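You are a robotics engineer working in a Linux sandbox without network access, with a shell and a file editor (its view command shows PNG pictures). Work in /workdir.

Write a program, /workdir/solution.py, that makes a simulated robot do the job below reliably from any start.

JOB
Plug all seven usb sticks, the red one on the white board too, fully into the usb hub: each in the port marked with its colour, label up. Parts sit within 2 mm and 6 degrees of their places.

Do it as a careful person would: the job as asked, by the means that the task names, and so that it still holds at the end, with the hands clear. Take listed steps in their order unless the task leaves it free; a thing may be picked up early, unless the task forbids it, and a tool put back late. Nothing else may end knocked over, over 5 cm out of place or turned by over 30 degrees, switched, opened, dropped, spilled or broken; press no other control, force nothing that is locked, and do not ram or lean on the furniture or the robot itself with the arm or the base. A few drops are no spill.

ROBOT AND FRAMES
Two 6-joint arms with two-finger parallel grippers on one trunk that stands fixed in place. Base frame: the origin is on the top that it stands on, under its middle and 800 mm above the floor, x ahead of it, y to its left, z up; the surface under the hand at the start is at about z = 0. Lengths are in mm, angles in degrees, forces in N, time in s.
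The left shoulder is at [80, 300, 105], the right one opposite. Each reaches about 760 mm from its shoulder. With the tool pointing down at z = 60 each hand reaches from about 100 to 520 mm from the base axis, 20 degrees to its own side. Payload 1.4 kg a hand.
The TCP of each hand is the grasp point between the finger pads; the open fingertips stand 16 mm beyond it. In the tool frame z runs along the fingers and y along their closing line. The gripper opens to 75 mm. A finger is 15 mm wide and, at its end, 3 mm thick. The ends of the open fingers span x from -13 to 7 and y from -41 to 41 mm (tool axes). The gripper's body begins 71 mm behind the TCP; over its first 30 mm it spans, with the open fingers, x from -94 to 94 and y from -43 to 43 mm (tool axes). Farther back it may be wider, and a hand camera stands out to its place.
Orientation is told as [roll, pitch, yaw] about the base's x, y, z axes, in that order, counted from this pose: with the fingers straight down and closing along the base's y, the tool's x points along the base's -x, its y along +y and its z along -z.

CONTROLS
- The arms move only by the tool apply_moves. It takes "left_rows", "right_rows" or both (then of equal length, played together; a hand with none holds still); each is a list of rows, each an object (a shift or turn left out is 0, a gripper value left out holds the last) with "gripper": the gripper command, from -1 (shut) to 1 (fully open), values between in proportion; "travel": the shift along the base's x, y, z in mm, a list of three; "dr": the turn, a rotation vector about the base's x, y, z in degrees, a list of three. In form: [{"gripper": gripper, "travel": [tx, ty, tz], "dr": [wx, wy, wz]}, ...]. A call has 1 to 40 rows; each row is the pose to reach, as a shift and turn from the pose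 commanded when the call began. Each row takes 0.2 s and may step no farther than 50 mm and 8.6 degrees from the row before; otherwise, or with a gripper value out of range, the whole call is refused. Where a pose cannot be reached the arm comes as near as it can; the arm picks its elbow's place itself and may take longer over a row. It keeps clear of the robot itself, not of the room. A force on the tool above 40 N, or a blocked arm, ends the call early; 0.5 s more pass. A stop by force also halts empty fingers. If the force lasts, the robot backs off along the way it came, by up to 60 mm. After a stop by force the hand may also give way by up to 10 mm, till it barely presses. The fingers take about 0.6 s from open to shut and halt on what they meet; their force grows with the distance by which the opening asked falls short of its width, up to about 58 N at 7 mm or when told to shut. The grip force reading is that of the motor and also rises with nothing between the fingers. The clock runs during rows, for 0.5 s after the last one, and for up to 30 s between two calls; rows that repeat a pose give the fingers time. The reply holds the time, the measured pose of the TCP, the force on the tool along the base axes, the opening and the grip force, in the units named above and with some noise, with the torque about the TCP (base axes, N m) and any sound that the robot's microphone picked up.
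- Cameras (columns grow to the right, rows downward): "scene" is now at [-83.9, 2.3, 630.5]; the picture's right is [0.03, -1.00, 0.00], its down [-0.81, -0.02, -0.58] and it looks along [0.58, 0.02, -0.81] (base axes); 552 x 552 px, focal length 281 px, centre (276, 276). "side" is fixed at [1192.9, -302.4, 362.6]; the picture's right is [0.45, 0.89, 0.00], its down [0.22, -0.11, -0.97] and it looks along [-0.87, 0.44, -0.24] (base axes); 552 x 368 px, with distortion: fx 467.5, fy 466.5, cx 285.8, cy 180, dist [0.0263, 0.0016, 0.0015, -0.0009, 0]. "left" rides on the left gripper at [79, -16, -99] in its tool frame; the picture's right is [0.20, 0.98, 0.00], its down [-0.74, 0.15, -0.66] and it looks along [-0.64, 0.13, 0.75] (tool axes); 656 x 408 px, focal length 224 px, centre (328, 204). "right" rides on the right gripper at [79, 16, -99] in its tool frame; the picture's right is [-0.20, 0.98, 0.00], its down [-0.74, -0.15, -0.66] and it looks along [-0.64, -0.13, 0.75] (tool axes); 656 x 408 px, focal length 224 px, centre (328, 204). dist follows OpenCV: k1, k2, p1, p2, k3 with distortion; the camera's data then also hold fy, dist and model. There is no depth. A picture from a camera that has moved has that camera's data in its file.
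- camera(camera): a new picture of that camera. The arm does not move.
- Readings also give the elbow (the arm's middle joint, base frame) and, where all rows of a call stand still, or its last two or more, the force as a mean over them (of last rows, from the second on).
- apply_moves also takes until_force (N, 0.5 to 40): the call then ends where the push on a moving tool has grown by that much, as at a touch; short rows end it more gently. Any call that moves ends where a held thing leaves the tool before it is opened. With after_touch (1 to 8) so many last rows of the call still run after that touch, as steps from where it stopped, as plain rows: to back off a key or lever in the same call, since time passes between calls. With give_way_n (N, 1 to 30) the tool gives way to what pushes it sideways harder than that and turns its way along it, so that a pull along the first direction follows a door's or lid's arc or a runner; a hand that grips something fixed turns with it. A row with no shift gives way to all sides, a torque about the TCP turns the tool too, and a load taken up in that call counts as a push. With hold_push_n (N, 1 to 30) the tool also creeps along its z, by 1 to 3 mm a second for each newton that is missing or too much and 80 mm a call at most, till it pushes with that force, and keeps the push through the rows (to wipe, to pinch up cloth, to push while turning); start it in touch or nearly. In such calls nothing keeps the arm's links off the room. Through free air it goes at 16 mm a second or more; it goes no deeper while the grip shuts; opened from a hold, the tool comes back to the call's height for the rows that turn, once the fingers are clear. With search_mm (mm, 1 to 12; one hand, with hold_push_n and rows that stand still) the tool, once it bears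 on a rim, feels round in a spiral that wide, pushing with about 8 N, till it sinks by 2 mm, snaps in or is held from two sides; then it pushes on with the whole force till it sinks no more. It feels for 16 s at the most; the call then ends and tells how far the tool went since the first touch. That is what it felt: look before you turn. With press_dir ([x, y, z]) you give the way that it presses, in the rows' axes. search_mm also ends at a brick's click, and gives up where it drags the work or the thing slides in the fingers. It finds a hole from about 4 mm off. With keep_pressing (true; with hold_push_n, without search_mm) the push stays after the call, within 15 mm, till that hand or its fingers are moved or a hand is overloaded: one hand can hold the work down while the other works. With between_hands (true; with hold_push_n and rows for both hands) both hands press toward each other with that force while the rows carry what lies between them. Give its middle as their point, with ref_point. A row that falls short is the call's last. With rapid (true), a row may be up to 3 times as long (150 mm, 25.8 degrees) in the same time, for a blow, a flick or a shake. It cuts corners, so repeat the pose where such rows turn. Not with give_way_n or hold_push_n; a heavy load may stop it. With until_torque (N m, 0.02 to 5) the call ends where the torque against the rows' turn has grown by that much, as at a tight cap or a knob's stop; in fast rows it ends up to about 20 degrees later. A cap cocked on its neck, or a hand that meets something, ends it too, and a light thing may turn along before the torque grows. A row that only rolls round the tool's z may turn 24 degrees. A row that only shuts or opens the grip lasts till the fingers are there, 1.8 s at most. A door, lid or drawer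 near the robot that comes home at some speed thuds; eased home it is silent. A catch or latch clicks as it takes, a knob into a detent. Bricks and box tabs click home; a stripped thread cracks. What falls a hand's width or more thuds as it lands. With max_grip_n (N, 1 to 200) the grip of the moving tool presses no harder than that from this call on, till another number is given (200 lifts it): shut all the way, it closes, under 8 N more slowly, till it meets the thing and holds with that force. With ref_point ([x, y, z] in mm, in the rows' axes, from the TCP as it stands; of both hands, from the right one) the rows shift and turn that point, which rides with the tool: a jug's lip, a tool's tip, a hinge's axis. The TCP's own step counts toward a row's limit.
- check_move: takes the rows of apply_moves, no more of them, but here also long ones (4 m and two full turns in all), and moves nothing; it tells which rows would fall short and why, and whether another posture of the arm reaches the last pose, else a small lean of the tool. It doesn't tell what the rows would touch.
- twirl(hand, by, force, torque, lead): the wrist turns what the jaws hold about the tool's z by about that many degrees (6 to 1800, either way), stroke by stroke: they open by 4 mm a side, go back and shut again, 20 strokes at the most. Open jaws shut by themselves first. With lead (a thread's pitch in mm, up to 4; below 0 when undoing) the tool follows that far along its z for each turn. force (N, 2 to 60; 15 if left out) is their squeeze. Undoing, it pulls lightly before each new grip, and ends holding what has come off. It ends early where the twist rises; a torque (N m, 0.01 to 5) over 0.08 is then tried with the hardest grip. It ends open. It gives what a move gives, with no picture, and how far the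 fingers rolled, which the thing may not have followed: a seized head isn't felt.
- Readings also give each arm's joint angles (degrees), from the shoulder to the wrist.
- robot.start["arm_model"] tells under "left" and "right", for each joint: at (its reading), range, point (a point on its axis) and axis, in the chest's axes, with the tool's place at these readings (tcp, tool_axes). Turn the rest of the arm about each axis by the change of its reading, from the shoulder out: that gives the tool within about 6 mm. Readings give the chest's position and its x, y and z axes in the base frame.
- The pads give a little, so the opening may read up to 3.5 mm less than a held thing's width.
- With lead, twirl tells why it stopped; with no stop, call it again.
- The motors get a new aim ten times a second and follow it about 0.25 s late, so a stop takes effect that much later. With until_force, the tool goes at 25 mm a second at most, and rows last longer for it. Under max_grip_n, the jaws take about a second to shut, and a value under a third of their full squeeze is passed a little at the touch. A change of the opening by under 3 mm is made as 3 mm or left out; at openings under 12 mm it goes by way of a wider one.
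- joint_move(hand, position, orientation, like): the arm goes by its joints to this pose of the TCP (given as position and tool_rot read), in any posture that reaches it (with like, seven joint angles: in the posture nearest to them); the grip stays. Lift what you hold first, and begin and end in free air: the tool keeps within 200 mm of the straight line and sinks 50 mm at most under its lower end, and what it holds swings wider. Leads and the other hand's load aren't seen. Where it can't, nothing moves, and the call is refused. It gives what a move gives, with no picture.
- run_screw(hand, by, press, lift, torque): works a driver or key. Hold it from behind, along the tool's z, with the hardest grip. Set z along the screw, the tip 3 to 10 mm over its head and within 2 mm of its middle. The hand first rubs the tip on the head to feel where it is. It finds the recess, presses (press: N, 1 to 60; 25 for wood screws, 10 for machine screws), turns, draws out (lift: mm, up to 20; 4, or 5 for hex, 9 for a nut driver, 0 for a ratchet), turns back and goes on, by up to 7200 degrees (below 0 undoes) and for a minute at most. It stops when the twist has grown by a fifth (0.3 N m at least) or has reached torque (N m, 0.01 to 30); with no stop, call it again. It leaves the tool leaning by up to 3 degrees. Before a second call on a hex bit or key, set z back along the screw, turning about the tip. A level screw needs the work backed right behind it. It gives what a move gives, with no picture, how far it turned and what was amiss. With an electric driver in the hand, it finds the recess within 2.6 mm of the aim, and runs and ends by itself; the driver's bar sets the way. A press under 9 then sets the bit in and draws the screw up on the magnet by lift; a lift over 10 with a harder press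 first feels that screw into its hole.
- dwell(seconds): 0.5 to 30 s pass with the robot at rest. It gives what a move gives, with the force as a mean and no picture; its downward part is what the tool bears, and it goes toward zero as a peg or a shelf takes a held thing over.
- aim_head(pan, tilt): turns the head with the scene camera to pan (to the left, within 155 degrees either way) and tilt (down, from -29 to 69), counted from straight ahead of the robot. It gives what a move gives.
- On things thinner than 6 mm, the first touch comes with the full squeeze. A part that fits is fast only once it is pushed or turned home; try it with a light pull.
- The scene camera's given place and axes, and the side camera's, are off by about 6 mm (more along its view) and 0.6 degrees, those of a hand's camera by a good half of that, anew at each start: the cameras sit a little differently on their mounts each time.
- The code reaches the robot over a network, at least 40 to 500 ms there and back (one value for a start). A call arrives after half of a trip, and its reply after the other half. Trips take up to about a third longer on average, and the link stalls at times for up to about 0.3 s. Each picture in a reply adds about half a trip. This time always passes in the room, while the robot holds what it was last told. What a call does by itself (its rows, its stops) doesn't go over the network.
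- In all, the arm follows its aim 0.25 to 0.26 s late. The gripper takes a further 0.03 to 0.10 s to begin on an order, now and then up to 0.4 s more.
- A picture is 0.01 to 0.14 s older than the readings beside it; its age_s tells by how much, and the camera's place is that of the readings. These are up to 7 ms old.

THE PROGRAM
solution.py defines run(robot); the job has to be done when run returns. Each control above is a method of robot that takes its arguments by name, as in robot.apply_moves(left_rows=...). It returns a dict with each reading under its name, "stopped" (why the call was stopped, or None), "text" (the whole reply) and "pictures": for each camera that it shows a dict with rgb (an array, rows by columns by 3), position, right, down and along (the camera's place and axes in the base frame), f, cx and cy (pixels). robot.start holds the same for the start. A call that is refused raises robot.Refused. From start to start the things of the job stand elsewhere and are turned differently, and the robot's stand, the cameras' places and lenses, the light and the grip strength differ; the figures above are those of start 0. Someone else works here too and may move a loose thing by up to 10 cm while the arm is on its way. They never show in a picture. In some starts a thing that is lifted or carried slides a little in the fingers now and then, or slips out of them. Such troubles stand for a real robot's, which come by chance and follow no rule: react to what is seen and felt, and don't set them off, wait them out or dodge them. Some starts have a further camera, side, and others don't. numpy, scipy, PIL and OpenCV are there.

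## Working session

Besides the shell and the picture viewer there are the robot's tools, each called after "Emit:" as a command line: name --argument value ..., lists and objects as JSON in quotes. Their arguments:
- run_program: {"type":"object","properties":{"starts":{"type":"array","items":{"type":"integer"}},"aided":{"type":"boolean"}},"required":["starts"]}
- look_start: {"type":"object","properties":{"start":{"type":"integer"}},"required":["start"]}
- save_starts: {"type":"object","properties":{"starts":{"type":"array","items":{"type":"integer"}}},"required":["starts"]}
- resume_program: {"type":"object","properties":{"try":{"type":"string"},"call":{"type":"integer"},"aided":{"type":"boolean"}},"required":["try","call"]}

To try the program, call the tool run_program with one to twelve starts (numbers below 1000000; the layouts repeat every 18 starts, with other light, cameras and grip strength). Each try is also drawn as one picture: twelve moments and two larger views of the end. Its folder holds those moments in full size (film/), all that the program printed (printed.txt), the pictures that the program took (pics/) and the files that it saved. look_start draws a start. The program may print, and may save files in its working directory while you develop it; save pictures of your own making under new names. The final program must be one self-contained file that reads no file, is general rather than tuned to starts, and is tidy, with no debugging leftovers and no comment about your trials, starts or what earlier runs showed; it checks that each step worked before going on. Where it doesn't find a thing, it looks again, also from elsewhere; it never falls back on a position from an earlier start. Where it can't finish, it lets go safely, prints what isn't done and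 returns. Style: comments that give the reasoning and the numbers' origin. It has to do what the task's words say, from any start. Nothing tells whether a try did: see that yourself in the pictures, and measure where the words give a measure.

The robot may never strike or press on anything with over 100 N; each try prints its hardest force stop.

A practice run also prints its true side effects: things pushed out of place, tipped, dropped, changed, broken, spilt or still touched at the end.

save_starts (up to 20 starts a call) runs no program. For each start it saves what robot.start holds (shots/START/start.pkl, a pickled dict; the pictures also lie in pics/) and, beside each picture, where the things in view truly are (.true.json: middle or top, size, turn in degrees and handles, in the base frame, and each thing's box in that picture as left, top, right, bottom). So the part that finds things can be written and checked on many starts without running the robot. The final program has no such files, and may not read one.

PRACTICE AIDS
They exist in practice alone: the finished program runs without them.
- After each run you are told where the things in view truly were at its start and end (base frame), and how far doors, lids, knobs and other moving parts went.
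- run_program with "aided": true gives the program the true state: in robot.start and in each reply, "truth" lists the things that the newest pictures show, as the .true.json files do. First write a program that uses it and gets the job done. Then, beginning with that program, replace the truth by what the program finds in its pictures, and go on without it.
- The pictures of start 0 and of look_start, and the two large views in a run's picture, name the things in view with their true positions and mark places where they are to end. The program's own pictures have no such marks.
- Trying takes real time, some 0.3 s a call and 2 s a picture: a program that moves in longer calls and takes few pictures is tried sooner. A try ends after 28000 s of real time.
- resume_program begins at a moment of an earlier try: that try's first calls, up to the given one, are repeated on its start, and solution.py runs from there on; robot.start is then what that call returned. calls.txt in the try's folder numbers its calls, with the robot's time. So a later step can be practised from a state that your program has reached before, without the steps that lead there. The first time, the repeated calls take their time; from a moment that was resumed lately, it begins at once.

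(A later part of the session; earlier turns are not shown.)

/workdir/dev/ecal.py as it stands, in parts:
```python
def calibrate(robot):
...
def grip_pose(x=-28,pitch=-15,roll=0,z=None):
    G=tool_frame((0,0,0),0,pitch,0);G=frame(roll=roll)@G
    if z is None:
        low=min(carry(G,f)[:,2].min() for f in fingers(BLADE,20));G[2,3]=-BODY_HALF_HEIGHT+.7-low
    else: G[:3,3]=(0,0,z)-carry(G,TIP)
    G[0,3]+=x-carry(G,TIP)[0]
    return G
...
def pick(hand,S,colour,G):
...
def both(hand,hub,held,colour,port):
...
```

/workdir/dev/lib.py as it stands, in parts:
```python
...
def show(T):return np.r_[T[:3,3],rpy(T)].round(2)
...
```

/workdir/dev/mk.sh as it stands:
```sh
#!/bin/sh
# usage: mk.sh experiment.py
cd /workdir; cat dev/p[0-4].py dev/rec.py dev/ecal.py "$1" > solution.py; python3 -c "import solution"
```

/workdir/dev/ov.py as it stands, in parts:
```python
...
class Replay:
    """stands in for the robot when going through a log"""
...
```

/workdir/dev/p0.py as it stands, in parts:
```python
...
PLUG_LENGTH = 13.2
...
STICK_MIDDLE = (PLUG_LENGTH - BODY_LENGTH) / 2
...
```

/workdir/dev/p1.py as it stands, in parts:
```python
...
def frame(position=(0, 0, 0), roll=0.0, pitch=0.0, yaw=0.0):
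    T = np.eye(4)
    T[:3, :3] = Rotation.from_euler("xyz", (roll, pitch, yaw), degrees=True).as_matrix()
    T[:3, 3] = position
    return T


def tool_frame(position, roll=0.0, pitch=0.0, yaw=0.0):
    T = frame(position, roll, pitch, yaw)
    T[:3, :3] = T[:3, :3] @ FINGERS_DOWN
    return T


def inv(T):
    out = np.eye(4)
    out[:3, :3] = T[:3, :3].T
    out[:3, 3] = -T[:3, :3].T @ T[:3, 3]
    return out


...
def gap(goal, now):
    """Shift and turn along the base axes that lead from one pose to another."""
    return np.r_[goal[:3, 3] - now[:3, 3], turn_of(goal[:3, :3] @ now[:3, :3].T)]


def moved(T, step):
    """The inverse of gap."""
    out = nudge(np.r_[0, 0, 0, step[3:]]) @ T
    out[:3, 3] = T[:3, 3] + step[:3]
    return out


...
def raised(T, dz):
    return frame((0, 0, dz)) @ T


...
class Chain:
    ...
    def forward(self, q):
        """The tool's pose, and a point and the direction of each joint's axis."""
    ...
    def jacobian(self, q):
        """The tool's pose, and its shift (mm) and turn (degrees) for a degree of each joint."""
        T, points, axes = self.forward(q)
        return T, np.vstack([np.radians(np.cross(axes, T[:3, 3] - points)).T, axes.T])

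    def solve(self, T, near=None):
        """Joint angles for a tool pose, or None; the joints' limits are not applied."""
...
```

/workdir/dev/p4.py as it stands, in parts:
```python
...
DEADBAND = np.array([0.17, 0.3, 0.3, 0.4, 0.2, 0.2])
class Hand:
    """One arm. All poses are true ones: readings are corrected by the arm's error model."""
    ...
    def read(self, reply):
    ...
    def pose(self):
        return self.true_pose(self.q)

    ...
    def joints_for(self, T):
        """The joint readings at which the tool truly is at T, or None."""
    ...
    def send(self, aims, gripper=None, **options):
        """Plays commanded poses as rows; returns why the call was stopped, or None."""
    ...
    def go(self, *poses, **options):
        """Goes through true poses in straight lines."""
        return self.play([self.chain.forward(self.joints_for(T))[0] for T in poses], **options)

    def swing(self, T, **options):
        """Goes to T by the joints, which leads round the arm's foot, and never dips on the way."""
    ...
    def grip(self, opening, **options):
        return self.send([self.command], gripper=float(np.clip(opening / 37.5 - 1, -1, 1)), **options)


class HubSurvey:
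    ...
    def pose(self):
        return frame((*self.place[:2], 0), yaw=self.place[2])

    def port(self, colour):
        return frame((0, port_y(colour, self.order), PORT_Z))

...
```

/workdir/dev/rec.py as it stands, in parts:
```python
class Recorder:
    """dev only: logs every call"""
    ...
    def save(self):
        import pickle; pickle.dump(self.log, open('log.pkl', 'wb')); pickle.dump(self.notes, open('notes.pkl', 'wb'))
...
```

```bash
cd /workdir; cat dev/rec.py dev/ecal.py dev/e4.py dev/lib.py dev/ov.py
```

```text
class Recorder:
    """dev only: logs every call"""
    def __init__(self, robot):
        self._r = robot; self.start = robot.start; self.Refused = robot.Refused; self.log = [('start', {}, robot.start)]; self.tag = ''; self.last = robot.start; self.notes = []
    def __getattr__(self, name):
        f = getattr(self._r, name)
        def call(**k):
            o = f(**k); self.log.append((name + ':' + self.tag, k, o))
            if 'left_position' in o: self.last = o
            return o
        return call
    def save(self):
        import pickle; pickle.dump(self.log, open('log.pkl', 'wb')); pickle.dump(self.notes, open('notes.pkl', 'wb'))
np.set_printoptions(suppress=True, linewidth=190)
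def rpy(T): return Rotation.from_matrix(T[:3, :3]).as_euler('xyz', degrees=True)
def show(T): return np.r_[T[:3, 3], rpy(T)].round(2)
def showt(T): return show(T @ frame(pitch=180))

def calibrate(robot):
    hands=[Hand(robot,s) for s in('left','right')]
    p=robot.start['pictures']['scene']
    hub=HubSurvey(hands,*find_hub(View(p,camera_pose(p))))
    robot.tag='cal'
    for hand in hands:
        s=1 if hand.side=='left' else -1
        home=hand.pose
        y0=np.clip(s*(s*hand.chain.foot[1]-210)-hub.place[1],-130,130)
        for k,(x,dy,z,r,p,yw) in enumerate(((-20,0,110,0,-10,0),(-20,0,85,0,-25,-35),(-10,-20,85,0,-20,30),(-10,0,85,-20,0,0),(-10,0,85,20,-5,-10),(-25,0,80,0,-30,0))):
            T=hub.pose@tool_frame((x,y0+s*dy,z),s*r,p,s*yw)
            q=hand.joints_for(T)
            if hand.chain.slack(q)<3:print('skip',k,q);continue
            st=hand.swing(T);t=time.time()
            V=hand.look();ok=hub.sight(hand,V,50 if k==0 else 20)
            if ok is None or st:print(hand.side,k,st,ok is not None,gap(hand.command,hand.reading).round(1),hub.place.round(1),round(time.time()-t,1))
        print(hand.errors.round(2))
        hand.swing(raised(hand.pose,40));hand.swing(home)
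    print(hub.place.round(1),np.std(hub.rests,0).round(2))
    return hands,hub
import time

def grip_pose(x=-28,pitch=-15,roll=0,z=None):
    G=tool_frame((0,0,0),0,pitch,0);G=frame(roll=roll)@G
    if z is None:
        low=min(carry(G,f)[:,2].min() for f in fingers(BLADE,20));G[2,3]=-BODY_HALF_HEIGHT+.7-low
    else: G[:3,3]=(0,0,z)-carry(G,TIP)
    G[0,3]+=x-carry(G,TIP)[0]
    return G
def see_stick(hand,S,colour,radius=20,V=None,spread=(8,8,6,.7,.7,6)):
    V=V or hand.look();M=frame((STICK_MIDDLE,0,0))
    sc,T=max((match_stick(V,inv(V.pose)@S@M@frame(yaw=y)@inv(M),colour,radius) for y in((-12,0,12) if radius>8 else (0,))),key=lambda r:r[0])
    r=fit_stick(V,T,colour,np.array(spread))
    print('   see',colour,round(sc,2),round(r[2],2),show(V.pose@r[0]),'sd',np.sqrt(np.diag(np.linalg.inv(r[1]))).round(2))
    return V.pose@r[0]
def level(S):
    m=carry(S,(STICK_MIDDLE,0,0));return frame(m,yaw=heading(S))@frame((-STICK_MIDDLE,0,0))
def pick(hand,S,colour,G):
    hand.swing(raised(S@G,100));hand.grip(40);hand.go(raised(S@G,35))
    S=level(see_stick(hand,S,colour))
    hand.go(raised(S@G,14));S=level(see_stick(hand,S,colour,5))
    hand.go(S@G,step=8);print('   at',gap(S@G,hand.pose).round(1),hand.force)
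    hand.grip(0);print('   shut',hand.opening,hand.robot.last[hand.side+'_grasp_force'],hand.force,gap(S@G,hand.pose).round(1))
    hand.go(raised(S@G,30),step=15);print('   up',hand.opening)
    held=inv(hand.pose)@see_stick(hand,hand.pose@inv(G),colour,6,spread=(4,4,4,3,4,3));print('   held',offset(G@held).round(2))
    return held
def both(hand,hub,held,colour,port):
    V=hand.look();T=inv(hand.camera_in_tool())@held
    sc,T=match_stick(V,T,colour,4);r=fit_stick(V,T,colour,np.array((2,2,2,3,3,3)),(2,1,1));T=r[0]
    V.hide(T,stick_corners(1),2)
    f=fit_hub(V,inv(V.pose)@hub.pose,hub.marks,14)
    if f is None:print('no hub');return held,None
    P=f[0]@hub.port(port);rel=inv(P)@T@frame((PLUG_LENGTH,0,0))
    h2=hand.camera_in_tool()@T
    print('   both',round(r[2],2),'tip',show(rel),'slip',offset(inv(held)@h2).round(1),'hubshift',gap(V.pose@P,hub.pose@hub.port(port)).round(1))
    return h2,V.pose@P

def run(robot):
    robot=Recorder(robot)
    try:
        hands,hub=calibrate(robot);R,L=hands
        robot.tag='pick';col='green'
        S=frame((270,-193,4),yaw=118)@frame((-STICK_MIDDLE,0,0));G=grip_pose()
        held=pick(L,S,col,G)
        robot.tag='app'
        port='blue';P=hub.pose@hub.port(port)
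        at=lambda g,y=0,z=0:P@frame((-PLUG_LENGTH-g,y,z))@inv(held)
        tip=lambda:show(inv(P)@L.pose@held@frame((PLUG_LENGTH,0,0)))
        L.go(raised(L.pose,60));L.swing(raised(at(25),60));L.go(at(25),at(8),step=15)
        held,P=both(L,hub,held,col,port)
        robot.tag='map'
        for y,z in [(0,0),(1,0),(2,0),(3,0),(4,0),(-1,0),(-2,0),(-3,0),(-4,0),(0,1),(0,2),(0,3),(0,-1),(0,-2),(0,-3),(2,2),(-2,-2),(-2,2),(2,-2),(0,.5),(0,-.5)]:
            L.go(at(14,y+1,z));L.go(at(-.5,y+1,z),step=3);a=tip();L.go(at(-12,y+1,z),step=3);b=tip()
            print((y,z),a[:3],'->',b,L.force)
        def sounds():return [l for l in robot.last['text'].split('\n') if not l.startswith(('left','right','chest','head','t:'))]
        robot.tag='search'
        for y,z in((3,2.5),(-3,-2.5)):
            L.go(at(14,y+1,z));L.go(at(2,y+1,z),step=3);t=robot.last['t']
            st=L.send([L.command]*3,hold_push_n=6,search_mm=5,press_dir=P[:3,0].tolist());print('search',st,robot.last['t']-t,tip(),L.force,sounds());both(L,hub,held,col,port)
            a=L.reading;L.send([L.command]);print(' after',tip(),L.force)
            L.command=L.reading;L.play([moved(L.command,np.r_[-30,0,0,0,0,0])],step=5);print(' back',tip(),L.force)
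            for i in range(3):
                L.command=L.reading
                if tip()[0]<-5:break
                L.play([moved(L.command,np.r_[-20,0,0,0,0,0])],step=5);print(' back',tip(),L.force)
            L.command=L.reading
        robot.tag='push'
        L.go(at(14,1,0));L.go(at(-8,1,0),step=3);print(tip())
        for f in(6,10,14,18):
            t=robot.last['t'];st=L.send([L.command]*20,hold_push_n=f,press_dir=P[:3,0].tolist());print('push',f,st,robot.last['t']-t,tip(),L.force,sounds());both(L,hub,held,col,port)
            if tip()[0]>12:break
        L.grip(30);print(tip());L.command=L.reading;L.go(raised(L.pose,30));L.look()
    finally:
        robot.save()
import os;os.environ.setdefault('OPENBLAS_NUM_THREADS','1')
import pickle,sys,json,glob,time
for _p in sorted(glob.glob('/workdir/dev/p[0-9].py')):exec(compile(open(_p).read(),_p,'exec'))
np.set_printoptions(suppress=True,linewidth=190)
def rpy(T):return Rotation.from_matrix(T[:3,:3]).as_euler('xyz',degrees=True)
def show(T):return np.r_[T[:3,3],rpy(T)].round(2)
exec(open('/workdir/dev/ov.py').read())
def crop(im,uv,half=(80,70),sc=3):
    u,v=np.round(uv).astype(int);i=cv2.copyMakeBorder(np.clip(im,0,255).astype(np.uint8),200,200,200,200,0)
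    return cv2.resize(i[v+200-half[1]:v+200+half[1],u+200-half[0]:u+200+half[0]],None,fx=sc,fy=sc,interpolation=cv2.INTER_CUBIC)
def sheet(o,cols,path='/tmp/m.png'):
    H=max(i.shape[0] for i in o);W=max(i.shape[1] for i in o);o=[np.pad(i,((0,H-i.shape[0]),(0,W-i.shape[1]),(0,0))) for i in o]
    while len(o)%cols:o.append(o[0]*0)
    cv2.imwrite(path,np.vstack([np.hstack(o[i:i+cols]) for i in range(0,len(o),cols)])[...,::-1])
class Replay:
    """stands in for the robot when going through a log"""
    def __init__(s,L):s.start=L[0][2];s.pic=None
    def camera(s,camera):return s.pic
def views(run,tags=None):
    """yields (tag,hand,view) for every hand picture, with the calibration redone"""
    L=pickle.load(open(glob.glob(f'/workdir/runs/{run}_*/log.pkl')[0],'rb'));rb=Replay(L);hands=[Hand(rb,s) for s in('left','right')]
    p=rb.start['pictures']['scene'];hub=HubSurvey(hands,*find_hub(View(p,camera_pose(p))));out=[];n0={}
    for n,k,o in L[1:]:
        if 'left_position' in o:
            for h in hands:h.read(o)
        if n.startswith('camera') and k['camera']!='scene':
            h=hands[k['camera']=='right'];rb.pic=o;V=h.look();V.tool=h.pose;V.opening=h.opening;V.cam=h.camera_in_tool();V.q=h.q;V.side=h.side
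            if n.endswith(':cal'):hub.sight(h,V,20 if h.side in n0 else 50);n0[h.side]=1
            else:out.append((n[7:],V))
    return out,hub,hands
```

```bash
cd /workdir
cat > /tmp/t1.py <<'E'
exec(open('/workdir/dev/lib.py').read())
rows=[]
for run in ('008','009'):
    L=pickle.load(open(glob.glob(f'/workdir/runs/{run}_*/log.pkl')[0],'rb'));rb=Replay(L);hands=[Hand(rb,s) for s in('left','right')]
    for n,k,o in L[1:]:
        if not n.startswith('apply'):continue
        for h in hands:
            key=h.side+'_rows'
            if key in k:
                r=k[key][-1];cmd=moved(h.command,np.r_[r['travel'],r['dr']]);h.read(o)
                if o['stopped'] or 'hold_push_n' in k:h.command=h.reading;h.bad=True;break
                h.command=cmd
                if getattr(h,'bad',0):continue
                qc=h.chain.solve(cmd,h.q);T,J=h.chain.jacobian(h.q)
                tau=J[:3].T@np.array(o[h.side+'_force'])/1000*180/np.pi+J[3:].T@np.array(o[h.side+'_moment'])
                rows.append(np.r_[qc-h.q,tau,h.q])
rows=np.array(rows);print(len(rows))
for j in range(6):
    a,b=rows[:,j],rows[:,6+j];p=np.polyfit(a,b,1);print(j,p.round(3),np.std(b-np.polyval(p,a)).round(3),a.min().round(2),a.max().round(2))
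E
python3 /tmp/t1.py; tail -60 runs/009*/printed.txt | cut -c1-250
```

```text
143
0 [-0.99  0.06] 0.241 -1.21 0.47
1 [0.198 0.062] 0.355 -0.99 0.77
2 [-1.541  0.124] 0.696 -1.06 1.01
3 [-0.249  0.005] 0.557 -3.68 0.92
4 [-0.211  0.005] 0.115 -0.35 3.55
5 [ 0.064 -0.001] 0.071 -0.5 0.52
[ 0.39 -0.65 -0.94 -1.28  1.57  1.33 -0.6  -4.24  6.36 -0.49  0.19  0.14  0.08  0.2   0.99]
skip 4 [ 59.9806489   37.40931987  65.22310329  89.60100463 106.06096109  52.81937398]
[-0.64  0.72 -1.71  0.25  0.4  -0.41 -0.8  -0.73  0.62 -0.18  0.1   0.1  -0.    0.25  0.94]
[263.9 129.7  -0.4] [0.42 0.34 0.22 0.05 0.1  0.09]
   see green 0.78 0.15 [ 263.84 -180.22    0.67    0.84   -0.54  117.42] sd [0.37 0.07 0.34 0.46 0.24 0.12]
   see green 0.79 0.2 [ 264.49 -180.37    1.34    0.78   -0.14  117.15] sd [0.45 0.08 0.33 0.46 0.24 0.15]
   at [-0.5 -0.8 -3.9  0.1  0.1 -0.3] [0.  0.2 6.9]
   shut 18.3 58.1 [0.7 1.  1.7] [ 1.1 -0.2 -3.9  0.3 -0.1  0.1]
   up 18.3
   see green 0.78 0.19 [ 264.99 -181.02   25.41   -0.48    0.31  117.23] sd [0.59 0.14 0.38 0.63 0.3  0.21]
   held [-0.9   0.68 -3.08 -0.64  0.06  0.24]
   both 0.32 tip [-10.25  -4.73   0.34   0.15  -0.03   0.06] slip [-0.1 -0.   0.2  0.6 -0.  -0.1] hubshift [ 0.5  0.9 -0.   0.1  0.  -0. ]
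(0, 0) [-0.12  0.45  0.65] -> [ 4.96 -0.34 -0.77 -0.22  1.01  0.34] [-2.8 -5.   0.1]
(1, 0) [-0.68  0.36  0.94] -> [ 5.15 -0.41 -0.73 -0.41  1.11  0.29] [-3.5 -2.2  0.2]
(2, 0) [-0.92  1.5   0.48] -> [ 2.04  0.04 -1.07 -0.68  1.6   0.5 ] [-2.9  0.5  1.6]
(3, 0) [-1.39  2.01 -0.84] -> [ 1.61  2.96 -1.38 -0.3   1.7   0.7 ] [-3.7 -0.5  0.3]
(4, 0) [-1.38  3.21 -0.06] -> [ 1.69  3.09 -1.16 -0.29  1.8   0.6 ] [-2.6 -1.2 -0.5]
(-1, 0) [-0.81 -2.1   0.3 ] -> [ 1.88 -1.18 -1.41 -0.49  1.8   0.55] [-4.2 -1.8 -0.3]
(-2, 0) [-0.82 -3.27  0.21] -> [ 2.18 -0.99 -0.95 -0.01  1.7   0.58] [-4.  -0.1  1.5]
(-3, 0) [-1.63 -3.72  0.25] -> [ 1.77 -2.15 -2.4  -0.2   1.8   0.53] [-4.2 -1.5 -1.7]
(-4, 0) [-0.82 -5.   -0.37] -> [ 1.57 -5.25 -1.16 -0.49  1.81  0.45] [-2.6 -0.9 -0.1]
(0, 1) [-0.32 -1.18  2.27] -> [ 5.21 -0.87 -0.51 -0.31  1.21  0.31] [-1.9 -1.4 -1.7]
(0, 2) [1.02 0.4  3.08] -> [1.56 1.12 0.25 0.08 1.8  0.7 ] [-3.2  0.  -0.6]
(0, 3) [-1.43 -0.76  2.8 ] -> [ 1.48 -0.42  1.08 -0.39  1.8   0.48] [-3.3 -0.8 -0.2]
(0, -1) [-0.51 -1.47 -1.21] -> [ 5.35 -0.34 -0.77 -0.12  1.01  0.46] [-4.1 -2.4 -0.3]
(0, -2) [ 0.54 -0.92 -1.67] -> [ 1.93 -0.21 -3.86 -0.29  2.    0.6 ] [-3.4 -1.5  0.1]
(0, -3) [ 0.51 -0.44 -2.16] -> [ 1.66 -0.27 -4.47 -0.47  2.3   0.55] [-5.5 -3.3  0.3]
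(2, 2) [-0.03  0.22  1.78] -> [ 1.6   2.39 -0.58 -0.19  2.1   0.72] [-4.  -3.7  0.7]
(-2, -2) [ 0.66 -2.68 -2.18] -> [ 1.71 -2.17 -3.44 -0.19  2.    0.63] [-4.1 -0.2 -0.7]
(-2, 2) [ 0.38 -1.98  1.38] -> [ 5.4  -1.03 -0.61 -0.01  1.61  0.28] [-0.8  0.5  0.1]
(2, -2) [ 0.65  0.98 -1.8 ] -> [ 1.5   2.07 -3.46 -0.1   2.1   0.65] [-3.6 -1.6 -0.6]
(0, 0.5) [-0.01 -0.78  1.47] -> [ 5.46 -0.37 -0.76 -0.21  1.41  0.43] [-1.9 -1.9  0. ]
(0, -0.5) [ 0.42 -0.42 -0.06] -> [ 5.26 -0.46 -0.86 -0.21  1.41  0.43] [-2.8 -1.7  1.3]
search None 18.600000000000023 [  2.89   0.38 -15.9   -1.09  11.48   2.25] [-9.8 -3.4  0.6] ['the right tool went since the first touch: [2.4, -3.3, -9.0]']
   both 0.34 tip [  0.43   0.66 -15.77  -1.42  11.91   2.26] slip [ 0.5 -0.3 -0.4 -0.3 -0.2 -0.3] hubshift [ 3.2  0.2 -0.6  0.1 -0.6 -0.4]
 after [  2.89   0.45 -15.9   -1.09  11.48   2.35] [-9.  -1.5 -0.5]
 back [  1.98   0.79 -15.47  -1.66   5.98   1.07] [-4.3 -1.1 -1. ]
 back [ -0.11   1.25 -10.53  -1.9    2.18   0.17] [-0.7  1.6  0.8]
 back [-12.76   7.2   -8.29  -0.58   0.44   0.05] [ 0.5  0.8 -0.7]
search None 18.80000000000001 [  2.97  -3.93 -19.12  -1.99  10.87   1.73] [-9.5 -3.5 -0.3] ['the right tool went since the first touch: [2.4, -2.7, -8.3]']
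   both 0.35 tip [  1.06  -4.24 -19.35  -2.02  10.72   1.47] slip [ 1.  -0.4 -0.5  0.1 -0.7 -0.5] hubshift [ 3.1  0.6 -0.3  0.1 -0.6 -0.3]
 after [  3.06  -3.9  -19.02  -1.89  10.87   1.75] [-8.6 -1.9 -0.5]
 back [  1.77  -3.19 -17.82  -2.44   5.17   0.58] [-1.4  1.7 -0.2]
 back [ -0.06   3.58 -11.77  -0.96   1.08   0.14] [0.2 0.1 0.7]
 back [-15.15   7.83  -9.88  -0.2    0.03  -0.04] [ 0.3  1.6 -0.1]
[1.4  0.95 0.67 0.53 0.39 0.25]
push 6 None 4.700000000000017 [ 2.64  1.96 -2.1   0.73  4.61  1.52] [-5.9 -0.5  0.6] []
   both 0.34 tip [ 1.68  2.64 -1.62  0.84  3.45  1.64] slip [ 1.  -0.1 -0.1 -0.  -1.4 -0.1] hubshift [ 2.4  0.  -0.4 -0.  -0.3 -0.3]
push 10 None 5.400000000000006 [ 3.36  1.45 -3.41  0.73  8.91  2.55] [-10.   -0.4   1.9] []
   both 0.33 tip [ 1.88  2.43 -2.36  1.41  6.95  2.7 ] slip [ 1.3 -0.2  0.2  0.6 -2.5 -0.1] hubshift [ 3.3 -0.3 -0.5  0.  -0.5 -0.4]
push 14 None 5.299999999999983 [ 4.51  0.76 -5.16  0.96 13.89  3.45] [-13.7  -0.3   1.9] []
   both 0.33 tip [ 1.81  2.17 -3.87  1.47 12.49  3.91] slip [ 1.3 -0.1 -0.   0.3 -2.2  0.1] hubshift [ 4.5 -0.6 -1.2 -0.  -0.8 -0.4]
push 18 None 5.400000000000006 [ 5.75 -0.27 -5.69  0.7  19.55  4.04] [-17.6   0.1   3.2] []
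   both 0.29 tip [ 1.96  1.64 -4.47  1.98 17.96  4.74] slip [ 1.7 -0.  -0.2  1.  -2.6  0.3] hubshift [ 5.9 -0.9 -1.5 -0.  -1.1 -0.5]
[16.31  1.35 -6.06  1.27 17.77  3.09]
```

```bash
cd /workdir; cat > dev/e5.py <<'E'
import re
def minx(robot,hand,y,R,x0=260,z=33):
    xs=np.arange(x0,x0-4*38,-4)
    poses=[frame((330,y,90))@R,frame((x0+30,y,z))@R]+[frame((x,y,z))@R for x in xs]
    rows=[{'travel':gap(P,hand.command)[:3].tolist(),'dr':gap(P,hand.command)[3:].tolist()} for P in poses]
    t=robot.check_move(left_rows=rows)['text']
    m=re.search(r'rows? (\d+)',t)
    if not m or 'short' not in t:return xs[-1],t
    k=int(m.group(1))-3
    return (xs[k-1] if k>0 else 999),t
def run(robot):
    hand=Hand(robot,'left');out={}
    rolls=(-55,-45,-35,-25,-15,0,15,25,35,45,55)
    print(minx(robot,hand,316,tool_frame((0,0,0)))[1][:600]);print(minx(robot,hand,100,tool_frame((0,0,0)))[1][:300])
    print('rolls',rolls)
    for y in(326,316,306,276,266,256,226,216,206):
        for p in(-15,0,12):
            r_=[minx(robot,hand,y,frame(roll=r)@tool_frame((0,0,0),0,p,0)) for r in rolls];out[y,p]=r_
            print(y,p,[int(a) for a,_ in r_])
    print('yaw')
    for y in(316,266,216):
        for yaw in(-90,-67,-35,35,67,90):
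            r_=[minx(robot,hand,y,frame(pitch=t)@frame(yaw=yaw)@tool_frame((0,0,0),0,p,0)) for t in(0,10) for p in(-30,-15,0,15)];out[y,yaw,0]=r_
            print(y,yaw,[int(a) for a,_ in r_])
    import pickle;pickle.dump(out,open('scan.pkl','wb'))
E
sh dev/mk.sh dev/e5.py
```

```text
(no output)
```

Emit:
run_program --starts '[0]'

```text
start 0: the program ran to its end; ended at 68 s after 443 calls; force stops 0; side effects: none; picture: runs/010_start0/film.png
truly, at the start (base frame, mm): usb stick middle [679.0, 355.0, 17.0], turned -89.0 degrees; usb stick middle [152.0, -21.0, 4.0], turned 114.0 degrees; usb stick middle [270.0, -193.0, 4.0], turned -62.0 degrees; usb stick middle [402.0, -118.0, 4.0], turned -106.0 degrees; usb stick middle [378.0, 230.0, 4.0], turned -72.0 degrees; usb stick middle [476.0, -218.0, 4.0], turned -71.0 degrees; usb stick middle [169.0, -187.0, 4.0], turned 125.0 degrees; crimp pin middle [404.0, 294.0, 3.0], turned -59.0 degrees; bench scale middle [425.0, -400.0, 9.0], turned -90.0 degrees; camera target plate middle [533.0, 275.0, 14.0], turned -91.0 degrees; bench scale tare button middle [339.0, -455.0, 19.0], slid to -0.0 (shut 0.0, open 2.0); copier power key middle [590.0, -366.0, 46.0], slid to -0.0 (shut 0.0, open 2.0); dowel pin middle [416.0, 91.0, 29.0], turned -90.0 degrees; dowel pin middle [364.0, 91.0, 29.0], turned -90.0 degrees; red test lead middle [395.0, 494.0, 3.0]; pin stand middle [390.0, 65.0, 9.0], turned -90.0 degrees
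truly, at the end (base frame, mm): usb stick middle [679.0, 355.0, 17.0], turned -89.0 degrees; usb stick middle [152.0, -21.0, 4.0], turned 114.0 degrees; usb stick middle [270.0, -193.0, 4.0], turned -62.0 degrees; usb stick middle [402.0, -118.0, 4.0], turned -106.0 degrees; usb stick middle [378.0, 230.0, 4.0], turned -72.0 degrees; usb stick middle [476.0, -218.0, 4.0], turned -71.0 degrees; usb stick middle [169.0, -187.0, 4.0], turned 125.0 degrees; crimp pin middle [404.0, 294.0, 3.0], turned -59.0 degrees; bench scale middle [425.0, -400.0, 9.0], turned -90.0 degrees; camera target plate middle [533.0, 275.0, 14.0], turned -91.0 degrees; bench scale tare button middle [339.0, -455.0, 19.0], slid to -0.0 (shut 0.0, open 2.0); copier power key middle [590.0, -366.0, 46.0], slid to -0.0 (shut 0.0, open 2.0); dowel pin middle [416.0, 91.0, 29.0], turned -90.0 degrees; dowel pin middle [364.0, 91.0, 29.0], turned -90.0 degrees; red test lead middle [395.0, 494.0, 3.0]; copier copy key middle [590.0, -410.0, 46.0], slid to -0.0 (shut 0.0, open 2.0)
truly, parts that move: bench scale tare button slides from 0 (shut) to 2 (open) mm: -0 at the start, -0 to -0 on the way, -0 at the end; copier power key slides from 0 (shut) to 2 (open) mm: -0 at the start, -0 to -0 on the way, -0 at the end; copier copy key slides from 0 (shut) to 2 (open) mm: -0 at the start, -0 to -0 on the way, -0 at the end
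4, 172, 200, 212, 220, 220, 216, 204, 192, 128]
326 12 [999, 999, 999, 168, 184, 200, 192, 184, 172, 144, 999]
316 -15 [192, 220, 236, 240, 248, 252, 252, 248, 240, 224, 228]
316 0 [124, 128, 192, 208, 216, 220, 216, 208, 196, 172, 128]
316 12 [999, 999, 156, 180, 192, 200, 188, 172, 144, 116, 999]
306 -15 [216, 232, 240, 248, 252, 252, 248, 244, 228, 204, 224]
306 0 [124, 184, 204, 212, 220, 220, 208, 196, 180, 128, 128]
306 12 [999, 999, 172, 188, 196, 196, 176, 152, 116, 999, 999]
276 -15 [244, 248, 252, 252, 252, 240, 212, 184, 140, 140, 208]
276 0 [208, 216, 220, 224, 220, 200, 132, 128, 124, 124, 124]
276 12 [999, 188, 196, 200, 200, 172, 120, 116, 116, 999, 999]
266 -15 [248, 252, 252, 252, 248, 228, 188, 140, 140, 136, 196]
266 0 [216, 220, 224, 224, 216, 184, 132, 128, 124, 124, 999]
266 12 [999, 196, 200, 204, 196, 148, 120, 120, 999, 999, 999]
256 -15 [252, 252, 252, 248, 240, 208, 144, 140, 136, 128, 184]
256 0 [220, 224, 224, 220, 208, 132, 128, 128, 124, 120, 999]
256 12 [999, 200, 204, 200, 188, 120, 120, 120, 999, 999, 999]
226 -15 [248, 244, 236, 220, 188, 148, 136, 128, 116, 112, 112]
226 0 [228, 228, 216, 196, 132, 132, 124, 116, 112, 999, 999]
226 12 [204, 208, 200, 180, 116, 116, 116, 999, 999, 999, 999]
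216 -15 [240, 236, 224, 208, 148, 144, 132, 120, 112, 112, 112]
216 0 [228, 224, 208, 176, 132, 128, 120, 112, 112, 999, 999]
216 12 [208, 204, 196, 164, 116, 116, 112, 999, 999, 999, 999]
206 -15 [236, 232, 216, 180, 144, 140, 124, 112, 112, 112, 112]
206 0 [224, 216, 196, 124, 132, 124, 112, 112, 112, 999, 999]
206 12 [208, 204, 184, 112, 116, 112, 112, 999, 999, 999, 999]
yaw
316 -90 [188, 192, 192, 188, 176, 180, 180, 176]
316 -67 [192, 192, 188, 176, 184, 184, 176, 168]
316 -35 [184, 200, 184, 180, 180, 172, 168, 999]
316 35 [180, 184, 156, 144, 176, 148, 132, 999]
316 67 [196, 192, 176, 156, 188, 176, 164, 148]
316 90 [192, 192, 188, 184, 180, 180, 180, 176]
266 -90 [188, 188, 184, 172, 180, 180, 176, 164]
266 -67 [192, 180, 164, 168, 184, 172, 152, 148]
266 -35 [252, 240, 216, 188, 244, 220, 196, 999]
266 35 [192, 180, 164, 148, 180, 168, 156, 999]
266 67 [188, 188, 188, 180, 176, 176, 176, 172]
266 90 [228, 192, 192, 188, 188, 176, 180, 180]
216 -90 [168, 156, 152, 152, 156, 148, 148, 148]
216 -67 [188, 192, 184, 160, 184, 176, 164, 140]
216 -35 [248, 232, 200, 112, 244, 212, 180, 999]
216 35 [168, 164, 156, 148, 160, 152, 148, 140]
216 67 [188, 168, 168, 168, 152, 152, 156, 156]
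216 90 [999, 220, 188, 188, 999, 184, 180, 180]
```

```bash
cd /workdir; head -12 runs/010*/printed.txt | cut -c1-500; python3 - <<'E'
import pickle,glob
o=pickle.load(open(glob.glob('/workdir/runs/010*/scan.pkl')[0],'rb'))
for k,i in(((316,12),0),((316,12),1),((316,12),10),((316,0),1),((316,0),10),((266,12),8),((266,0),6),((216,0),5),((216,0),9)):print(k,i,o[k][i][0],o[k][i][1][:260].replace('\n',' | '))
E
```

```text
left hand would fall short: row 14, 15, 16, 17, 18, 19, 20, 21, 22, 23, 24, 25, 26, 27, 28, 29, 30, 31, 32, 33, 34, 35, 36, 37, 38, 39, 40 (row 14: the arm would meet the robot's body; short by 6.0 mm and 0.0 degrees; no clear posture reaches the last pose from here)
every row is in reach
rolls (-55, -45, -35, -25, -15, 0, 15, 25, 35, 45, 55)
326 -15 [132, 200, 224, 236, 244, 252, 256, 252, 248, 236, 224]
326 0 [999, 124, 172, 200, 212, 220, 220, 216, 204, 192, 128]
326 12 [999, 999, 999, 168, 184, 200, 192, 184, 172, 144, 999]
316 -15 [192, 220, 236, 240, 248, 252, 252, 248, 240, 224, 228]
316 0 [124, 128, 192, 208, 216, 220, 216, 208, 196, 172, 128]
316 12 [999, 999, 156, 180, 192, 200, 188, 172, 144, 116, 999]
306 -15 [216, 232, 240, 248, 252, 252, 248, 244, 228, 204, 224]
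306 0 [124, 184, 204, 212, 220, 220, 208, 196, 180, 128, 128]
306 12 [999, 999, 172, 188, 196, 196, 176, 152, 116, 999, 999]
(316, 12) 0 999 left hand would fall short: row 1, 2, 39, 40 (row 1: joint 4 at its end (1 is at the shoulder); short by 22.0 mm and 17.0 degrees; no clear posture reaches the last pose from here)
(316, 12) 1 999 left hand would fall short: row 1, 39, 40 (row 1: joint 4 at its end (1 is at the shoulder); short by 12.0 mm and 8.0 degrees; no clear posture reaches the last pose from here; it does with the tool turned by [-21.0, 18.0, -12.0] degrees about the base axes)
(316, 12) 10 999 left hand would fall short: row 1, 40 (row 1: joint 4 at its end (1 is at the shoulder); short by 13.0 mm and 11.0 degrees; no clear posture reaches the last pose from here; it does with the tool turned by [0.0, 9.0, 12.0] degrees about the base axes)
(316, 0) 1 128 left hand would fall short: row 37, 38, 39, 40 (row 37: the arm would meet the robot's body; short by 3.0 mm and 0.0 degrees; no clear posture reaches the last pose from here)
(316, 0) 10 128 left hand would fall short: row 37, 38, 39, 40 (row 37: the arm would meet the robot's body; short by 5.0 mm and 0.0 degrees; no clear posture reaches the last pose from here; it does with the tool turned by [0.0, 17.0, 25.0] degrees about the base axes)
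(266, 12) 8 999 left hand would fall short: row 1, 39, 40 (row 1: joint 4 at its end (1 is at the shoulder); short by 7.0 mm and 4.0 degrees; no clear posture reaches the last pose from here; it does with the tool turned by [21.0, 20.0, 9.0] degrees about the base axes)
(266, 0) 6 132 left hand would fall short: row 36, 37, 38, 39, 40 (row 36: the arm would meet the robot's body; short by 3.0 mm and 0.0 degrees; no clear posture reaches the last pose from here)
(216, 0) 5 128 left hand would fall short: row 37, 38, 39, 40 (row 37: the arm would meet the robot's body; short by 5.0 mm and 0.0 degrees; no clear posture reaches the last pose from here; it does with the tool turned by [-21.0, 21.0, 0.0] degrees about the base axes)
(216, 0) 9 999 left hand would fall short: row 1 (row 1: joint 4 at its end (1 is at the shoulder); short by 10.0 mm and 4.0 degrees; another posture of the arm reaches the last pose)
```

```bash
cd /workdir
cat > dev/e6.py <<'E'
GIVE=1/np.array([1.4,1.4,1.4,.3,.3,.3])
FLEX=np.array([.03,.03,.03,.2,.2,.2])
def aim(hand,T,force=0,P=None,shake=0):
    q=hand.joints_for(T)
    if force:
        _,pts,axes=hand.chain.forward(q)
        tau=(axes*np.cross(P[:3,3]-pts,force*P[:3,0])).sum(1)/1000
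        q=q+tau*(GIVE+FLEX)
    return hand.chain.forward(q+shake*DEADBAND)[0]
WIG=(3,-2.2,1.6,-1.1,.6,0)
def run(robot):
    robot=Recorder(robot)
    def sounds():return [l for l in robot.last['text'].split('\n') if not l.startswith(('left','right','chest','head','t:'))]
    try:
        hands,hub=calibrate(robot);R,L=hands
        for col,port,S,roll in(('blue','blue',(169,-187,-55),0),('green','yellow',(270,-193,118),45)):
            robot.tag='pick'
            S=frame((*S[:2],4),yaw=S[2])@frame((-STICK_MIDDLE,0,0));G=grip_pose(-33,-5,z=-1)
            held=pick(L,S,col,G)
            robot.tag='app'
            P=hub.pose@hub.port(port)
            at=lambda d,y=0,z=0:P@frame((d-PLUG_LENGTH,y,z))@inv(held)
            tip=lambda:show(inv(P)@L.pose@held@frame((PLUG_LENGTH,0,0)))
            def enter():
                nonlocal held,P
                L.send([aim(L,at(-4),shake=w) for w in WIG])
                held,P=both(L,hub,held,col,port)
                c=np.zeros(2)
                for i in range(3):
                    L.send([aim(L,at(-2.5,*c),shake=w) for w in WIG]);t=tip();print('  hover',t)
                    if np.abs(t[1:3]).max()<.5:break
                    c-=t[1:3]*.8
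                L.send([aim(L,at(d,*c),f,P,(-1)**k) for k,(d,f) in enumerate([(-2,0),(-1,0),(0,0),(1,0),(1.5,.5),(2,1),(2.5,1.5),(3,2),(3,2.5),(3,3),(3,3),(3,3)])]+[aim(L,at(3,*c),3,P)]*2)
                print('  entered',tip(),L.force);both(L,hub,held,col,port)
                return c
            L.go(raised(L.pose,60));L.swing(raised(at(-20),60));L.go(at(-15),at(-5),step=15)
            c=enter()
            if roll:
                robot.tag='regrip'
                L.send([aim(L,at(4,*c),f,P,w) for f,w in((2,1),(1,-1),(1,1),(1,-1),(1,.5),(1,0))]);print('  unloaded',tip(),L.force)
                L.grip(32);both(L,hub,held,col,port)
                S=P@frame((4-PLUG_LENGTH,0,0))
                Gs=[frame(roll=r)@grip_pose(-33,0,z=-3-3*r/roll) for r in np.linspace(0,roll,7)]
                L.go(*[S@g for g in Gs]);L.send([aim(L,S@Gs[-1],shake=w) for w in WIG]);print('  rolled',gap(S@Gs[-1],L.pose).round(1))
                held=inv(L.pose)@S;both(L,hub,held,col,port)
                L.grip(0);print('  shut',L.opening,L.force,gap(S@Gs[-1],L.pose).round(1));held,P=both(L,hub,held,col,port)
                L.send([aim(L,at(d),shake=(-1)**k) for k,d in enumerate(np.linspace(4,-16,10))]);print('  out',tip(),L.opening);held,P=both(L,hub,held,col,port)
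                robot.dwell(seconds=20);held,P=both(L,hub,held,col,port)
                c=enter()
            robot.tag='push';d=4
            for f in(5,8,11,14,17,20,23,26):
                st=L.send([aim(L,at(d,*c),f-k,P,w) for k,w in((2,1),(1,-1),(0,1),(0,-1),(0,0),(0,0))]);t=tip();d=t[0]-.3*f
                print('push',f,st,t,L.force,robot.last['right_moment'],sounds());both(L,hub,held,col,port)
                robot.notes.append((f,L.chain.solve(L.command,L.q)-L.q,L.q))
                if st:break
            L.send([aim(L,at(d,*c),k,P,(-1)**i) for i,k in enumerate(np.linspace(f,0,12))]+[aim(L,at(d,*c))]);print('unloaded',tip(),L.force);both(L,hub,held,col,port)
            L.grip(32);print(tip());L.go(L.pose@frame((0,0,-15)));both(L,hub,inv(L.pose)@P,col,port);L.go(raised(L.pose,70))
    finally:
        robot.save()
E
sh dev/mk.sh dev/e6.py
```

```text
(no output)
```

Emit:
run_program --starts '[0]'

```text
start 0: the program crashed; ended at 144 s after 96 calls; force stops 2, the hardest at 40 N; side effects: none; picture: runs/011_start0/film.png
truly, at the start (base frame, mm): usb stick middle [679.0, 355.0, 17.0], turned -89.0 degrees; usb stick middle [152.0, -21.0, 4.0], turned 114.0 degrees; usb stick middle [270.0, -193.0, 4.0], turned -62.0 degrees; usb stick middle [402.0, -118.0, 4.0], turned -106.0 degrees; usb stick middle [378.0, 230.0, 4.0], turned -72.0 degrees; usb stick middle [476.0, -218.0, 4.0], turned -71.0 degrees; usb stick middle [169.0, -187.0, 4.0], turned 125.0 degrees; crimp pin middle [404.0, 294.0, 3.0], turned -59.0 degrees; bench scale middle [425.0, -400.0, 9.0], turned -90.0 degrees; camera target plate middle [533.0, 275.0, 14.0], turned -91.0 degrees; bench scale tare button middle [339.0, -455.0, 19.0], slid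 to -0.0 (shut 0.0, open 2.0); copier power key middle [590.0, -366.0, 46.0], slid to -0.0 (shut 0.0, open 2.0); dowel pin middle [416.0, 91.0, 29.0], turned -90.0 degrees; dowel pin middle [364.0, 91.0, 29.0], turned -90.0 degrees; red test lead middle [395.0, 494.0, 3.0]; pin stand middle [390.0, 65.0, 9.0], turned -90.0 degrees
truly, at the end (base frame, mm): usb stick middle [679.0, 355.0, 17.0], turned -89.0 degrees; usb stick middle [152.0, -21.0, 4.0], turned 114.0 degrees; usb stick middle [234.0, 41.0, 14.0], turned 174.0 degrees; usb stick middle [402.0, -118.0, 4.0], turned -106.0 degrees; usb stick middle [378.0, 230.0, 4.0], turned -72.0 degrees; usb stick middle [476.0, -218.0, 4.0], turned -71.0 degrees; usb stick middle [137.0, -110.0, 4.0], turned 129.0 degrees; dowel pin middle [364.0, 39.0, 29.0], turned -90.0 degrees; dowel pin middle [364.0, 91.0, 29.0], turned -90.0 degrees; camera target plate middle [533.0, 275.0, 14.0], turned -91.0 degrees; pin stand middle [390.0, 65.0, 9.0], turned -90.0 degrees; dowel pin middle [416.0, 39.0, 29.0], turned -90.0 degrees; dowel pin middle [416.0, 91.0, 29.0], turned -90.0 degrees; red test lead middle [395.0, 494.0, 3.0]; pendant reverse key middle [640.0, 167.0, 26.0], slid to -0.0 (shut 0.0, open 2.0); pendant power key middle [642.0, 143.0, 26.0], slid to -0.0 (shut 0.0, open 2.0)
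truly, parts that move: bench scale tare button slides from 0 (shut) to 2 (open) mm: -0 at the start, -0 to -0 on the way, -0 at the end; copier power key slides from 0 (shut) to 2 (open) mm: -0 at the start, -0 to -0 on the way, -0 at the end; copier erase key slides from 0 (shut) to 2 (open) mm: -0 at the start, -0 to -0 on the way, -0 at the end; copier copy key slides from 0 (shut) to 2 (open) mm: -0 at the start, -0 to -0 on the way, -0 at the end; pendant reverse key slides from 0 (shut) to 2 (open) mm: -0 at the start, -0 to -0 on the way, -0 at the end; pendant power key slides from 0 (shut) to 2 (open) mm: -0 at the start, -0 to -0 on the way, -0 at the end
0.09 -0.06  2.81] [-18.    1.8  -1.2] [-0.03, -0.05, 0.4] ['stops so far: 2, the hardest at 40 N']
   both 0.85 tip [28.26  5.23  8.92  0.52  2.69  1.28] slip [ 3.1  0.3  3.8  0.4  1.7 -2.5] hubshift [ 6.5 -0.9 -0.4  0.1 -1.  -0.9]
unloaded [22.41  1.85  2.35 -0.13  0.8   1.16] [2.2 3.7 1.8]
   both 0.77 tip [26.13  2.95  5.29  0.13  2.28 -1.13] slip [ 4.6  1.2  3.3  0.3  1.3 -2.1] hubshift [ 0.4  1.3 -0.1  0.2 -0.2  0.3]
[21.63  2.33  1.95 -0.13  0.8   1.26]
   both 0.5 tip [15.09 -0.07 -2.07 -0.19  2.53 -5.49] slip [ 1.4  0.8 -1.3 -0.2  2.5 -5.2] hubshift [-1.   1.2  0.3  0.1  0.   0.4]
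   see green 0.76 0.15 [ 264.74 -180.8     0.57    0.91   -0.59  117.16] sd [0.35 0.07 0.4  0.52 0.3  0.12]
   see green 0.69 0.17 [ 264.82 -181.      0.24    0.57   -0.14  117.  ] sd [0.51 0.09 0.47 0.58 0.35 0.16]
   at [ 1.2  1.9 -3.3 -0.2  0.8 -1.5] [-2.3  1.7  8.3]
   shut 18.7 57.8 [-2.4 -1.4  6.2] [ 5.7  4.2 -3.1  0.4 -0.1 -1. ]
   up 18.3
   see green 0.64 0.17 [ 262.01 -181.24   22.18   -0.78    0.41  118.81] sd [0.59 0.15 0.49 0.86 0.42 0.24]
   held [ 2.37  0.6  -2.3  -0.46  0.12  0.62]
   both 0.31 tip [-4.49 -3.38 -3.6  -1.4   0.44  0.48] slip [-0.4 -0.1  0.6 -0.4  0.5 -0.5] hubshift [-0.9  1.7  0.4  0.2 -0.   0.2]
  hover [-1.87 -0.91 -3.51 -0.53  0.16  1.17]
  hover [-3.84 -0.53 -1.03 -0.63  0.06  1.26]
  hover [-2.55 -0.05  0.45 -0.63  0.06  1.26]
  entered [ 6.12 -1.59 -0.52 -0.73 -0.33  0.85] [-0.4  1.  -0.4]
   both 0.3 tip [ 4.38 -0.87 -0.48 -0.98 -1.01  0.95] slip [ 0.3 -0.2  0.  -0.2 -0.9 -0.2] hubshift [ 1.2  0.7  0.6  0.2 -0.2 -0.1]
  unloaded [ 4.97 -1.25 -0.79 -0.73 -0.13  1.25] [-1.5 -1.  -0.6]
   both 0.42 tip [  3.01  -0.56  -2.29  -0.27 -15.85   1.28] slip [ -1.   -0.4  -5.2   0.3 -15.7  -0.2] hubshift [ 0.2  1.1  0.5  0.3 -0.1  0.1]
  rolled [  4.1  -6.8 -21.4  -4.2   0.8  -2.8]
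Traceback (most recent call last):
  File "solution.py", line 868, in run
    held=inv(L.pose)@S;both(L,hub,held,col,port)
                       ~~~~^^^^^^^^^^^^^^^^^^^^^
  File "solution.py", line 816, in both
    sc,T=match_stick(V,T,colour,4);r=fit_stick(V,T,colour,np.array((2,2,2,3,3,3)),(2,1,1));T=r[0]
                                                                                             ~^^^
TypeError: 'NoneType' object is not subscriptable
```

```bash
cd /workdir; head -42 runs/011*/printed.txt | cut -c1-220
```

```text
[ 0.39 -0.58 -1.15 -1.2   1.62  1.28  0.13 -4.25  5.91 -0.5   0.12  0.04  0.11  0.22  0.94]
skip 4 [ 59.90067362  37.44013171  65.26683172  89.70934786 105.90660458  52.83936825]
[-0.61  0.68 -1.49  0.16  0.35 -0.28 -0.72 -1.38  0.65 -0.21 -0.06 -0.04 -0.02  0.24  0.92]
[263.7 129.4  -0.6] [0.29 0.4  0.3  0.09 0.1  0.09]
   see blue 0.53 0.5 [ 184.5  -192.91  -20.82   -0.03    0.15  -62.56] sd [1.   0.2  1.44 1.5  1.38 0.45]
   see blue -0.18 0.47 [ 178.19 -197.89  -23.16   -0.19    0.04  -77.82] sd [1.99 0.35 2.14 3.27 2.1  0.74]
   at [  3.9   3.3 -24.9   0.6  -0.9  -4.5] [-1.  -8.3 29.7]
   shut 33.5 0.0 [ 0.2 -0.4 -0.5] [  3.8   3.6 -28.7   0.5  -0.5  -4.9]
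   up 33.1
   see blue 0.16 0.44 [ 173.86 -206.24    5.65   -2.7    -0.26  -71.98] sd [1.69 0.45 1.41 2.5  1.38 0.73]
   held [ 4.43 -3.91  0.28 -1.81 -0.28  3.59]
   both 0.3 tip [-8.54 -5.77 -8.32  3.38  4.25  1.54] slip [-4.2 -2.7 -3.2  4.2  4.3  0.2] hubshift [-0.5  1.6  0.1  0.2  0.   0.1]
  hover [-2.59 -1.71 -4.13 -0.84  0.11  1.36]
  hover [-4.2   0.01 -1.25 -0.74  0.2   1.47]
  hover [-2.94 -1.36 -0.05 -0.74  0.2   1.27]
  entered [15.19  2.82  2.94 -0.14 -2.01  0.53] [ 0.5  0.2 -0.5]
   both 0.63 tip [16.52  0.46  4.7   1.46  2.37 -1.05] slip [ 2.5 -2.7  2.5  1.6  4.3 -1.6] hubshift [ 0.5  1.  -0.1  0.2 -0.   0.1]
push 5 None [23.44  4.57  5.92  0.31 -3.62  0.15] [-0.3  0.1 -0.1] [0.04, 0.01, 0.0] ['stops so far: 2, the hardest at 40 N']
   both 0.86 tip [25.49  4.49  9.    0.32 -1.15 -0.4 ] slip [ 3.2 -0.6  3.  -0.1  2.4 -0.6] hubshift [ 0.5  1.  -0.4  0.1 -0.   0.1]
push 8 None [27.4   3.34  5.35  0.03 -0.88  1.72] [-5.3 -0.5  0.4] [0.01, -0.08, 0.13] ['stops so far: 2, the hardest at 40 N']
   both 0.85 tip [27.69  4.54  9.95 -0.2   1.39 -0.63] slip [ 3.4  0.3  4.7 -0.2  1.9 -2.6] hubshift [ 2.5  0.3 -0.4  0.2 -0.3 -0.2]
push 11 None [28.41  2.94  5.19 -0.02 -0.17  2.1 ] [-8.5  0.2  0. ] [0.03, -0.11, 0.18] ['stops so far: 2, the hardest at 40 N']
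   both 0.86 tip [28.09  4.39  9.16  0.41  2.32 -0.44] slip [ 3.5  0.   4.1  0.4  2.  -3. ] hubshift [ 3.3 -0.2 -0.5  0.1 -0.4 -0.4]
push 14 None [29.42  2.81  5.28  0.09 -0.07  2.41] [-9.8 -0.1 -0.3] [-0.06, -0.1, 0.21] ['stops so far: 2, the hardest at 40 N']
   both 0.86 tip [27.88  4.6   9.07  0.75  2.83  0.05] slip [ 3.1  0.   4.2  0.6  2.3 -2.9] hubshift [ 4.2 -0.5 -0.4  0.1 -0.6 -0.4]
push 17 None [30.02  2.9   5.28  0.09 -0.07  2.41] [-12.6   0.5   0.4] [0.0, -0.06, 0.24] ['stops so far: 2, the hardest at 40 N']
   both 0.85 tip [27.75  4.97  9.14  0.59  2.82  0.69] slip [ 2.9  0.2  4.2  0.5  2.2 -2.4] hubshift [ 4.7 -0.4 -0.5  0.1 -0.7 -0.6]
push 20 None [30.61  2.81  5.08  0.19  0.02  2.53] [-17.5  -3.   -2.6] [-0.01, -0.17, 0.26] ['stops so far: 2, the hardest at 40 N']
   both 0.85 tip [27.92  5.09  8.99  0.58  2.8   0.72] slip [ 3.   0.3  4.1  0.3  2.  -2.5] hubshift [ 5.2 -0.6 -0.6  0.1 -0.7 -0.6]
push 23 None [31.36  2.71  5.67  0.09 -0.06  2.81] [-13.5   4.4  -0.7] [-0.06, 0.03, 0.33] ['stops so far: 2, the hardest at 40 N']
   both 0.84 tip [28.14  5.21  8.98  0.75  2.69  1.21] slip [ 3.1  0.3  3.9  0.6  1.8 -2.5] hubshift [ 5.8 -0.7 -0.2  0.1 -0.9 -0.7]
push 26 None [32.16  2.51  5.57  0.09 -0.06  2.81] [-18.    1.8  -1.2] [-0.03, -0.05, 0.4] ['stops so far: 2, the hardest at 40 N']
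   both 0.85 tip [28.26  5.23  8.92  0.52  2.69  1.28] slip [ 3.1  0.3  3.8  0.4  1.7 -2.5] hubshift [ 6.5 -0.9 -0.4  0.1 -1.  -0.9]
unloaded [22.41  1.85  2.35 -0.13  0.8   1.16] [2.2 3.7 1.8]
   both 0.77 tip [26.13  2.95  5.29  0.13  2.28 -1.13] slip [ 4.6  1.2  3.3  0.3  1.3 -2.1] hubshift [ 0.4  1.3 -0.1  0.2 -0.2  0.3]
[21.63  2.33  1.95 -0.13  0.8   1.26]
   both 0.5 tip [15.09 -0.07 -2.07 -0.19  2.53 -5.49] slip [ 1.4  0.8 -1.3 -0.2  2.5 -5.2] hubshift [-1.   1.2  0.3  0.1  0.   0.4]
   see green 0.76 0.15 [ 264.74 -180.8     0.57    0.91   -0.59  117.16] sd [0.35 0.07 0.4  0.52 0.3  0.12]
   see green 0.69 0.17 [ 264.82 -181.      0.24    0.57   -0.14  117.  ] sd [0.51 0.09 0.47 0.58 0.35 0.16]
   at [ 1.2  1.9 -3.3 -0.2  0.8 -1.5] [-2.3  1.7  8.3]
   shut 18.7 57.8 [-2.4 -1.4  6.2] [ 5.7  4.2 -3.1  0.4 -0.1 -1. ]
   up 18.3
```

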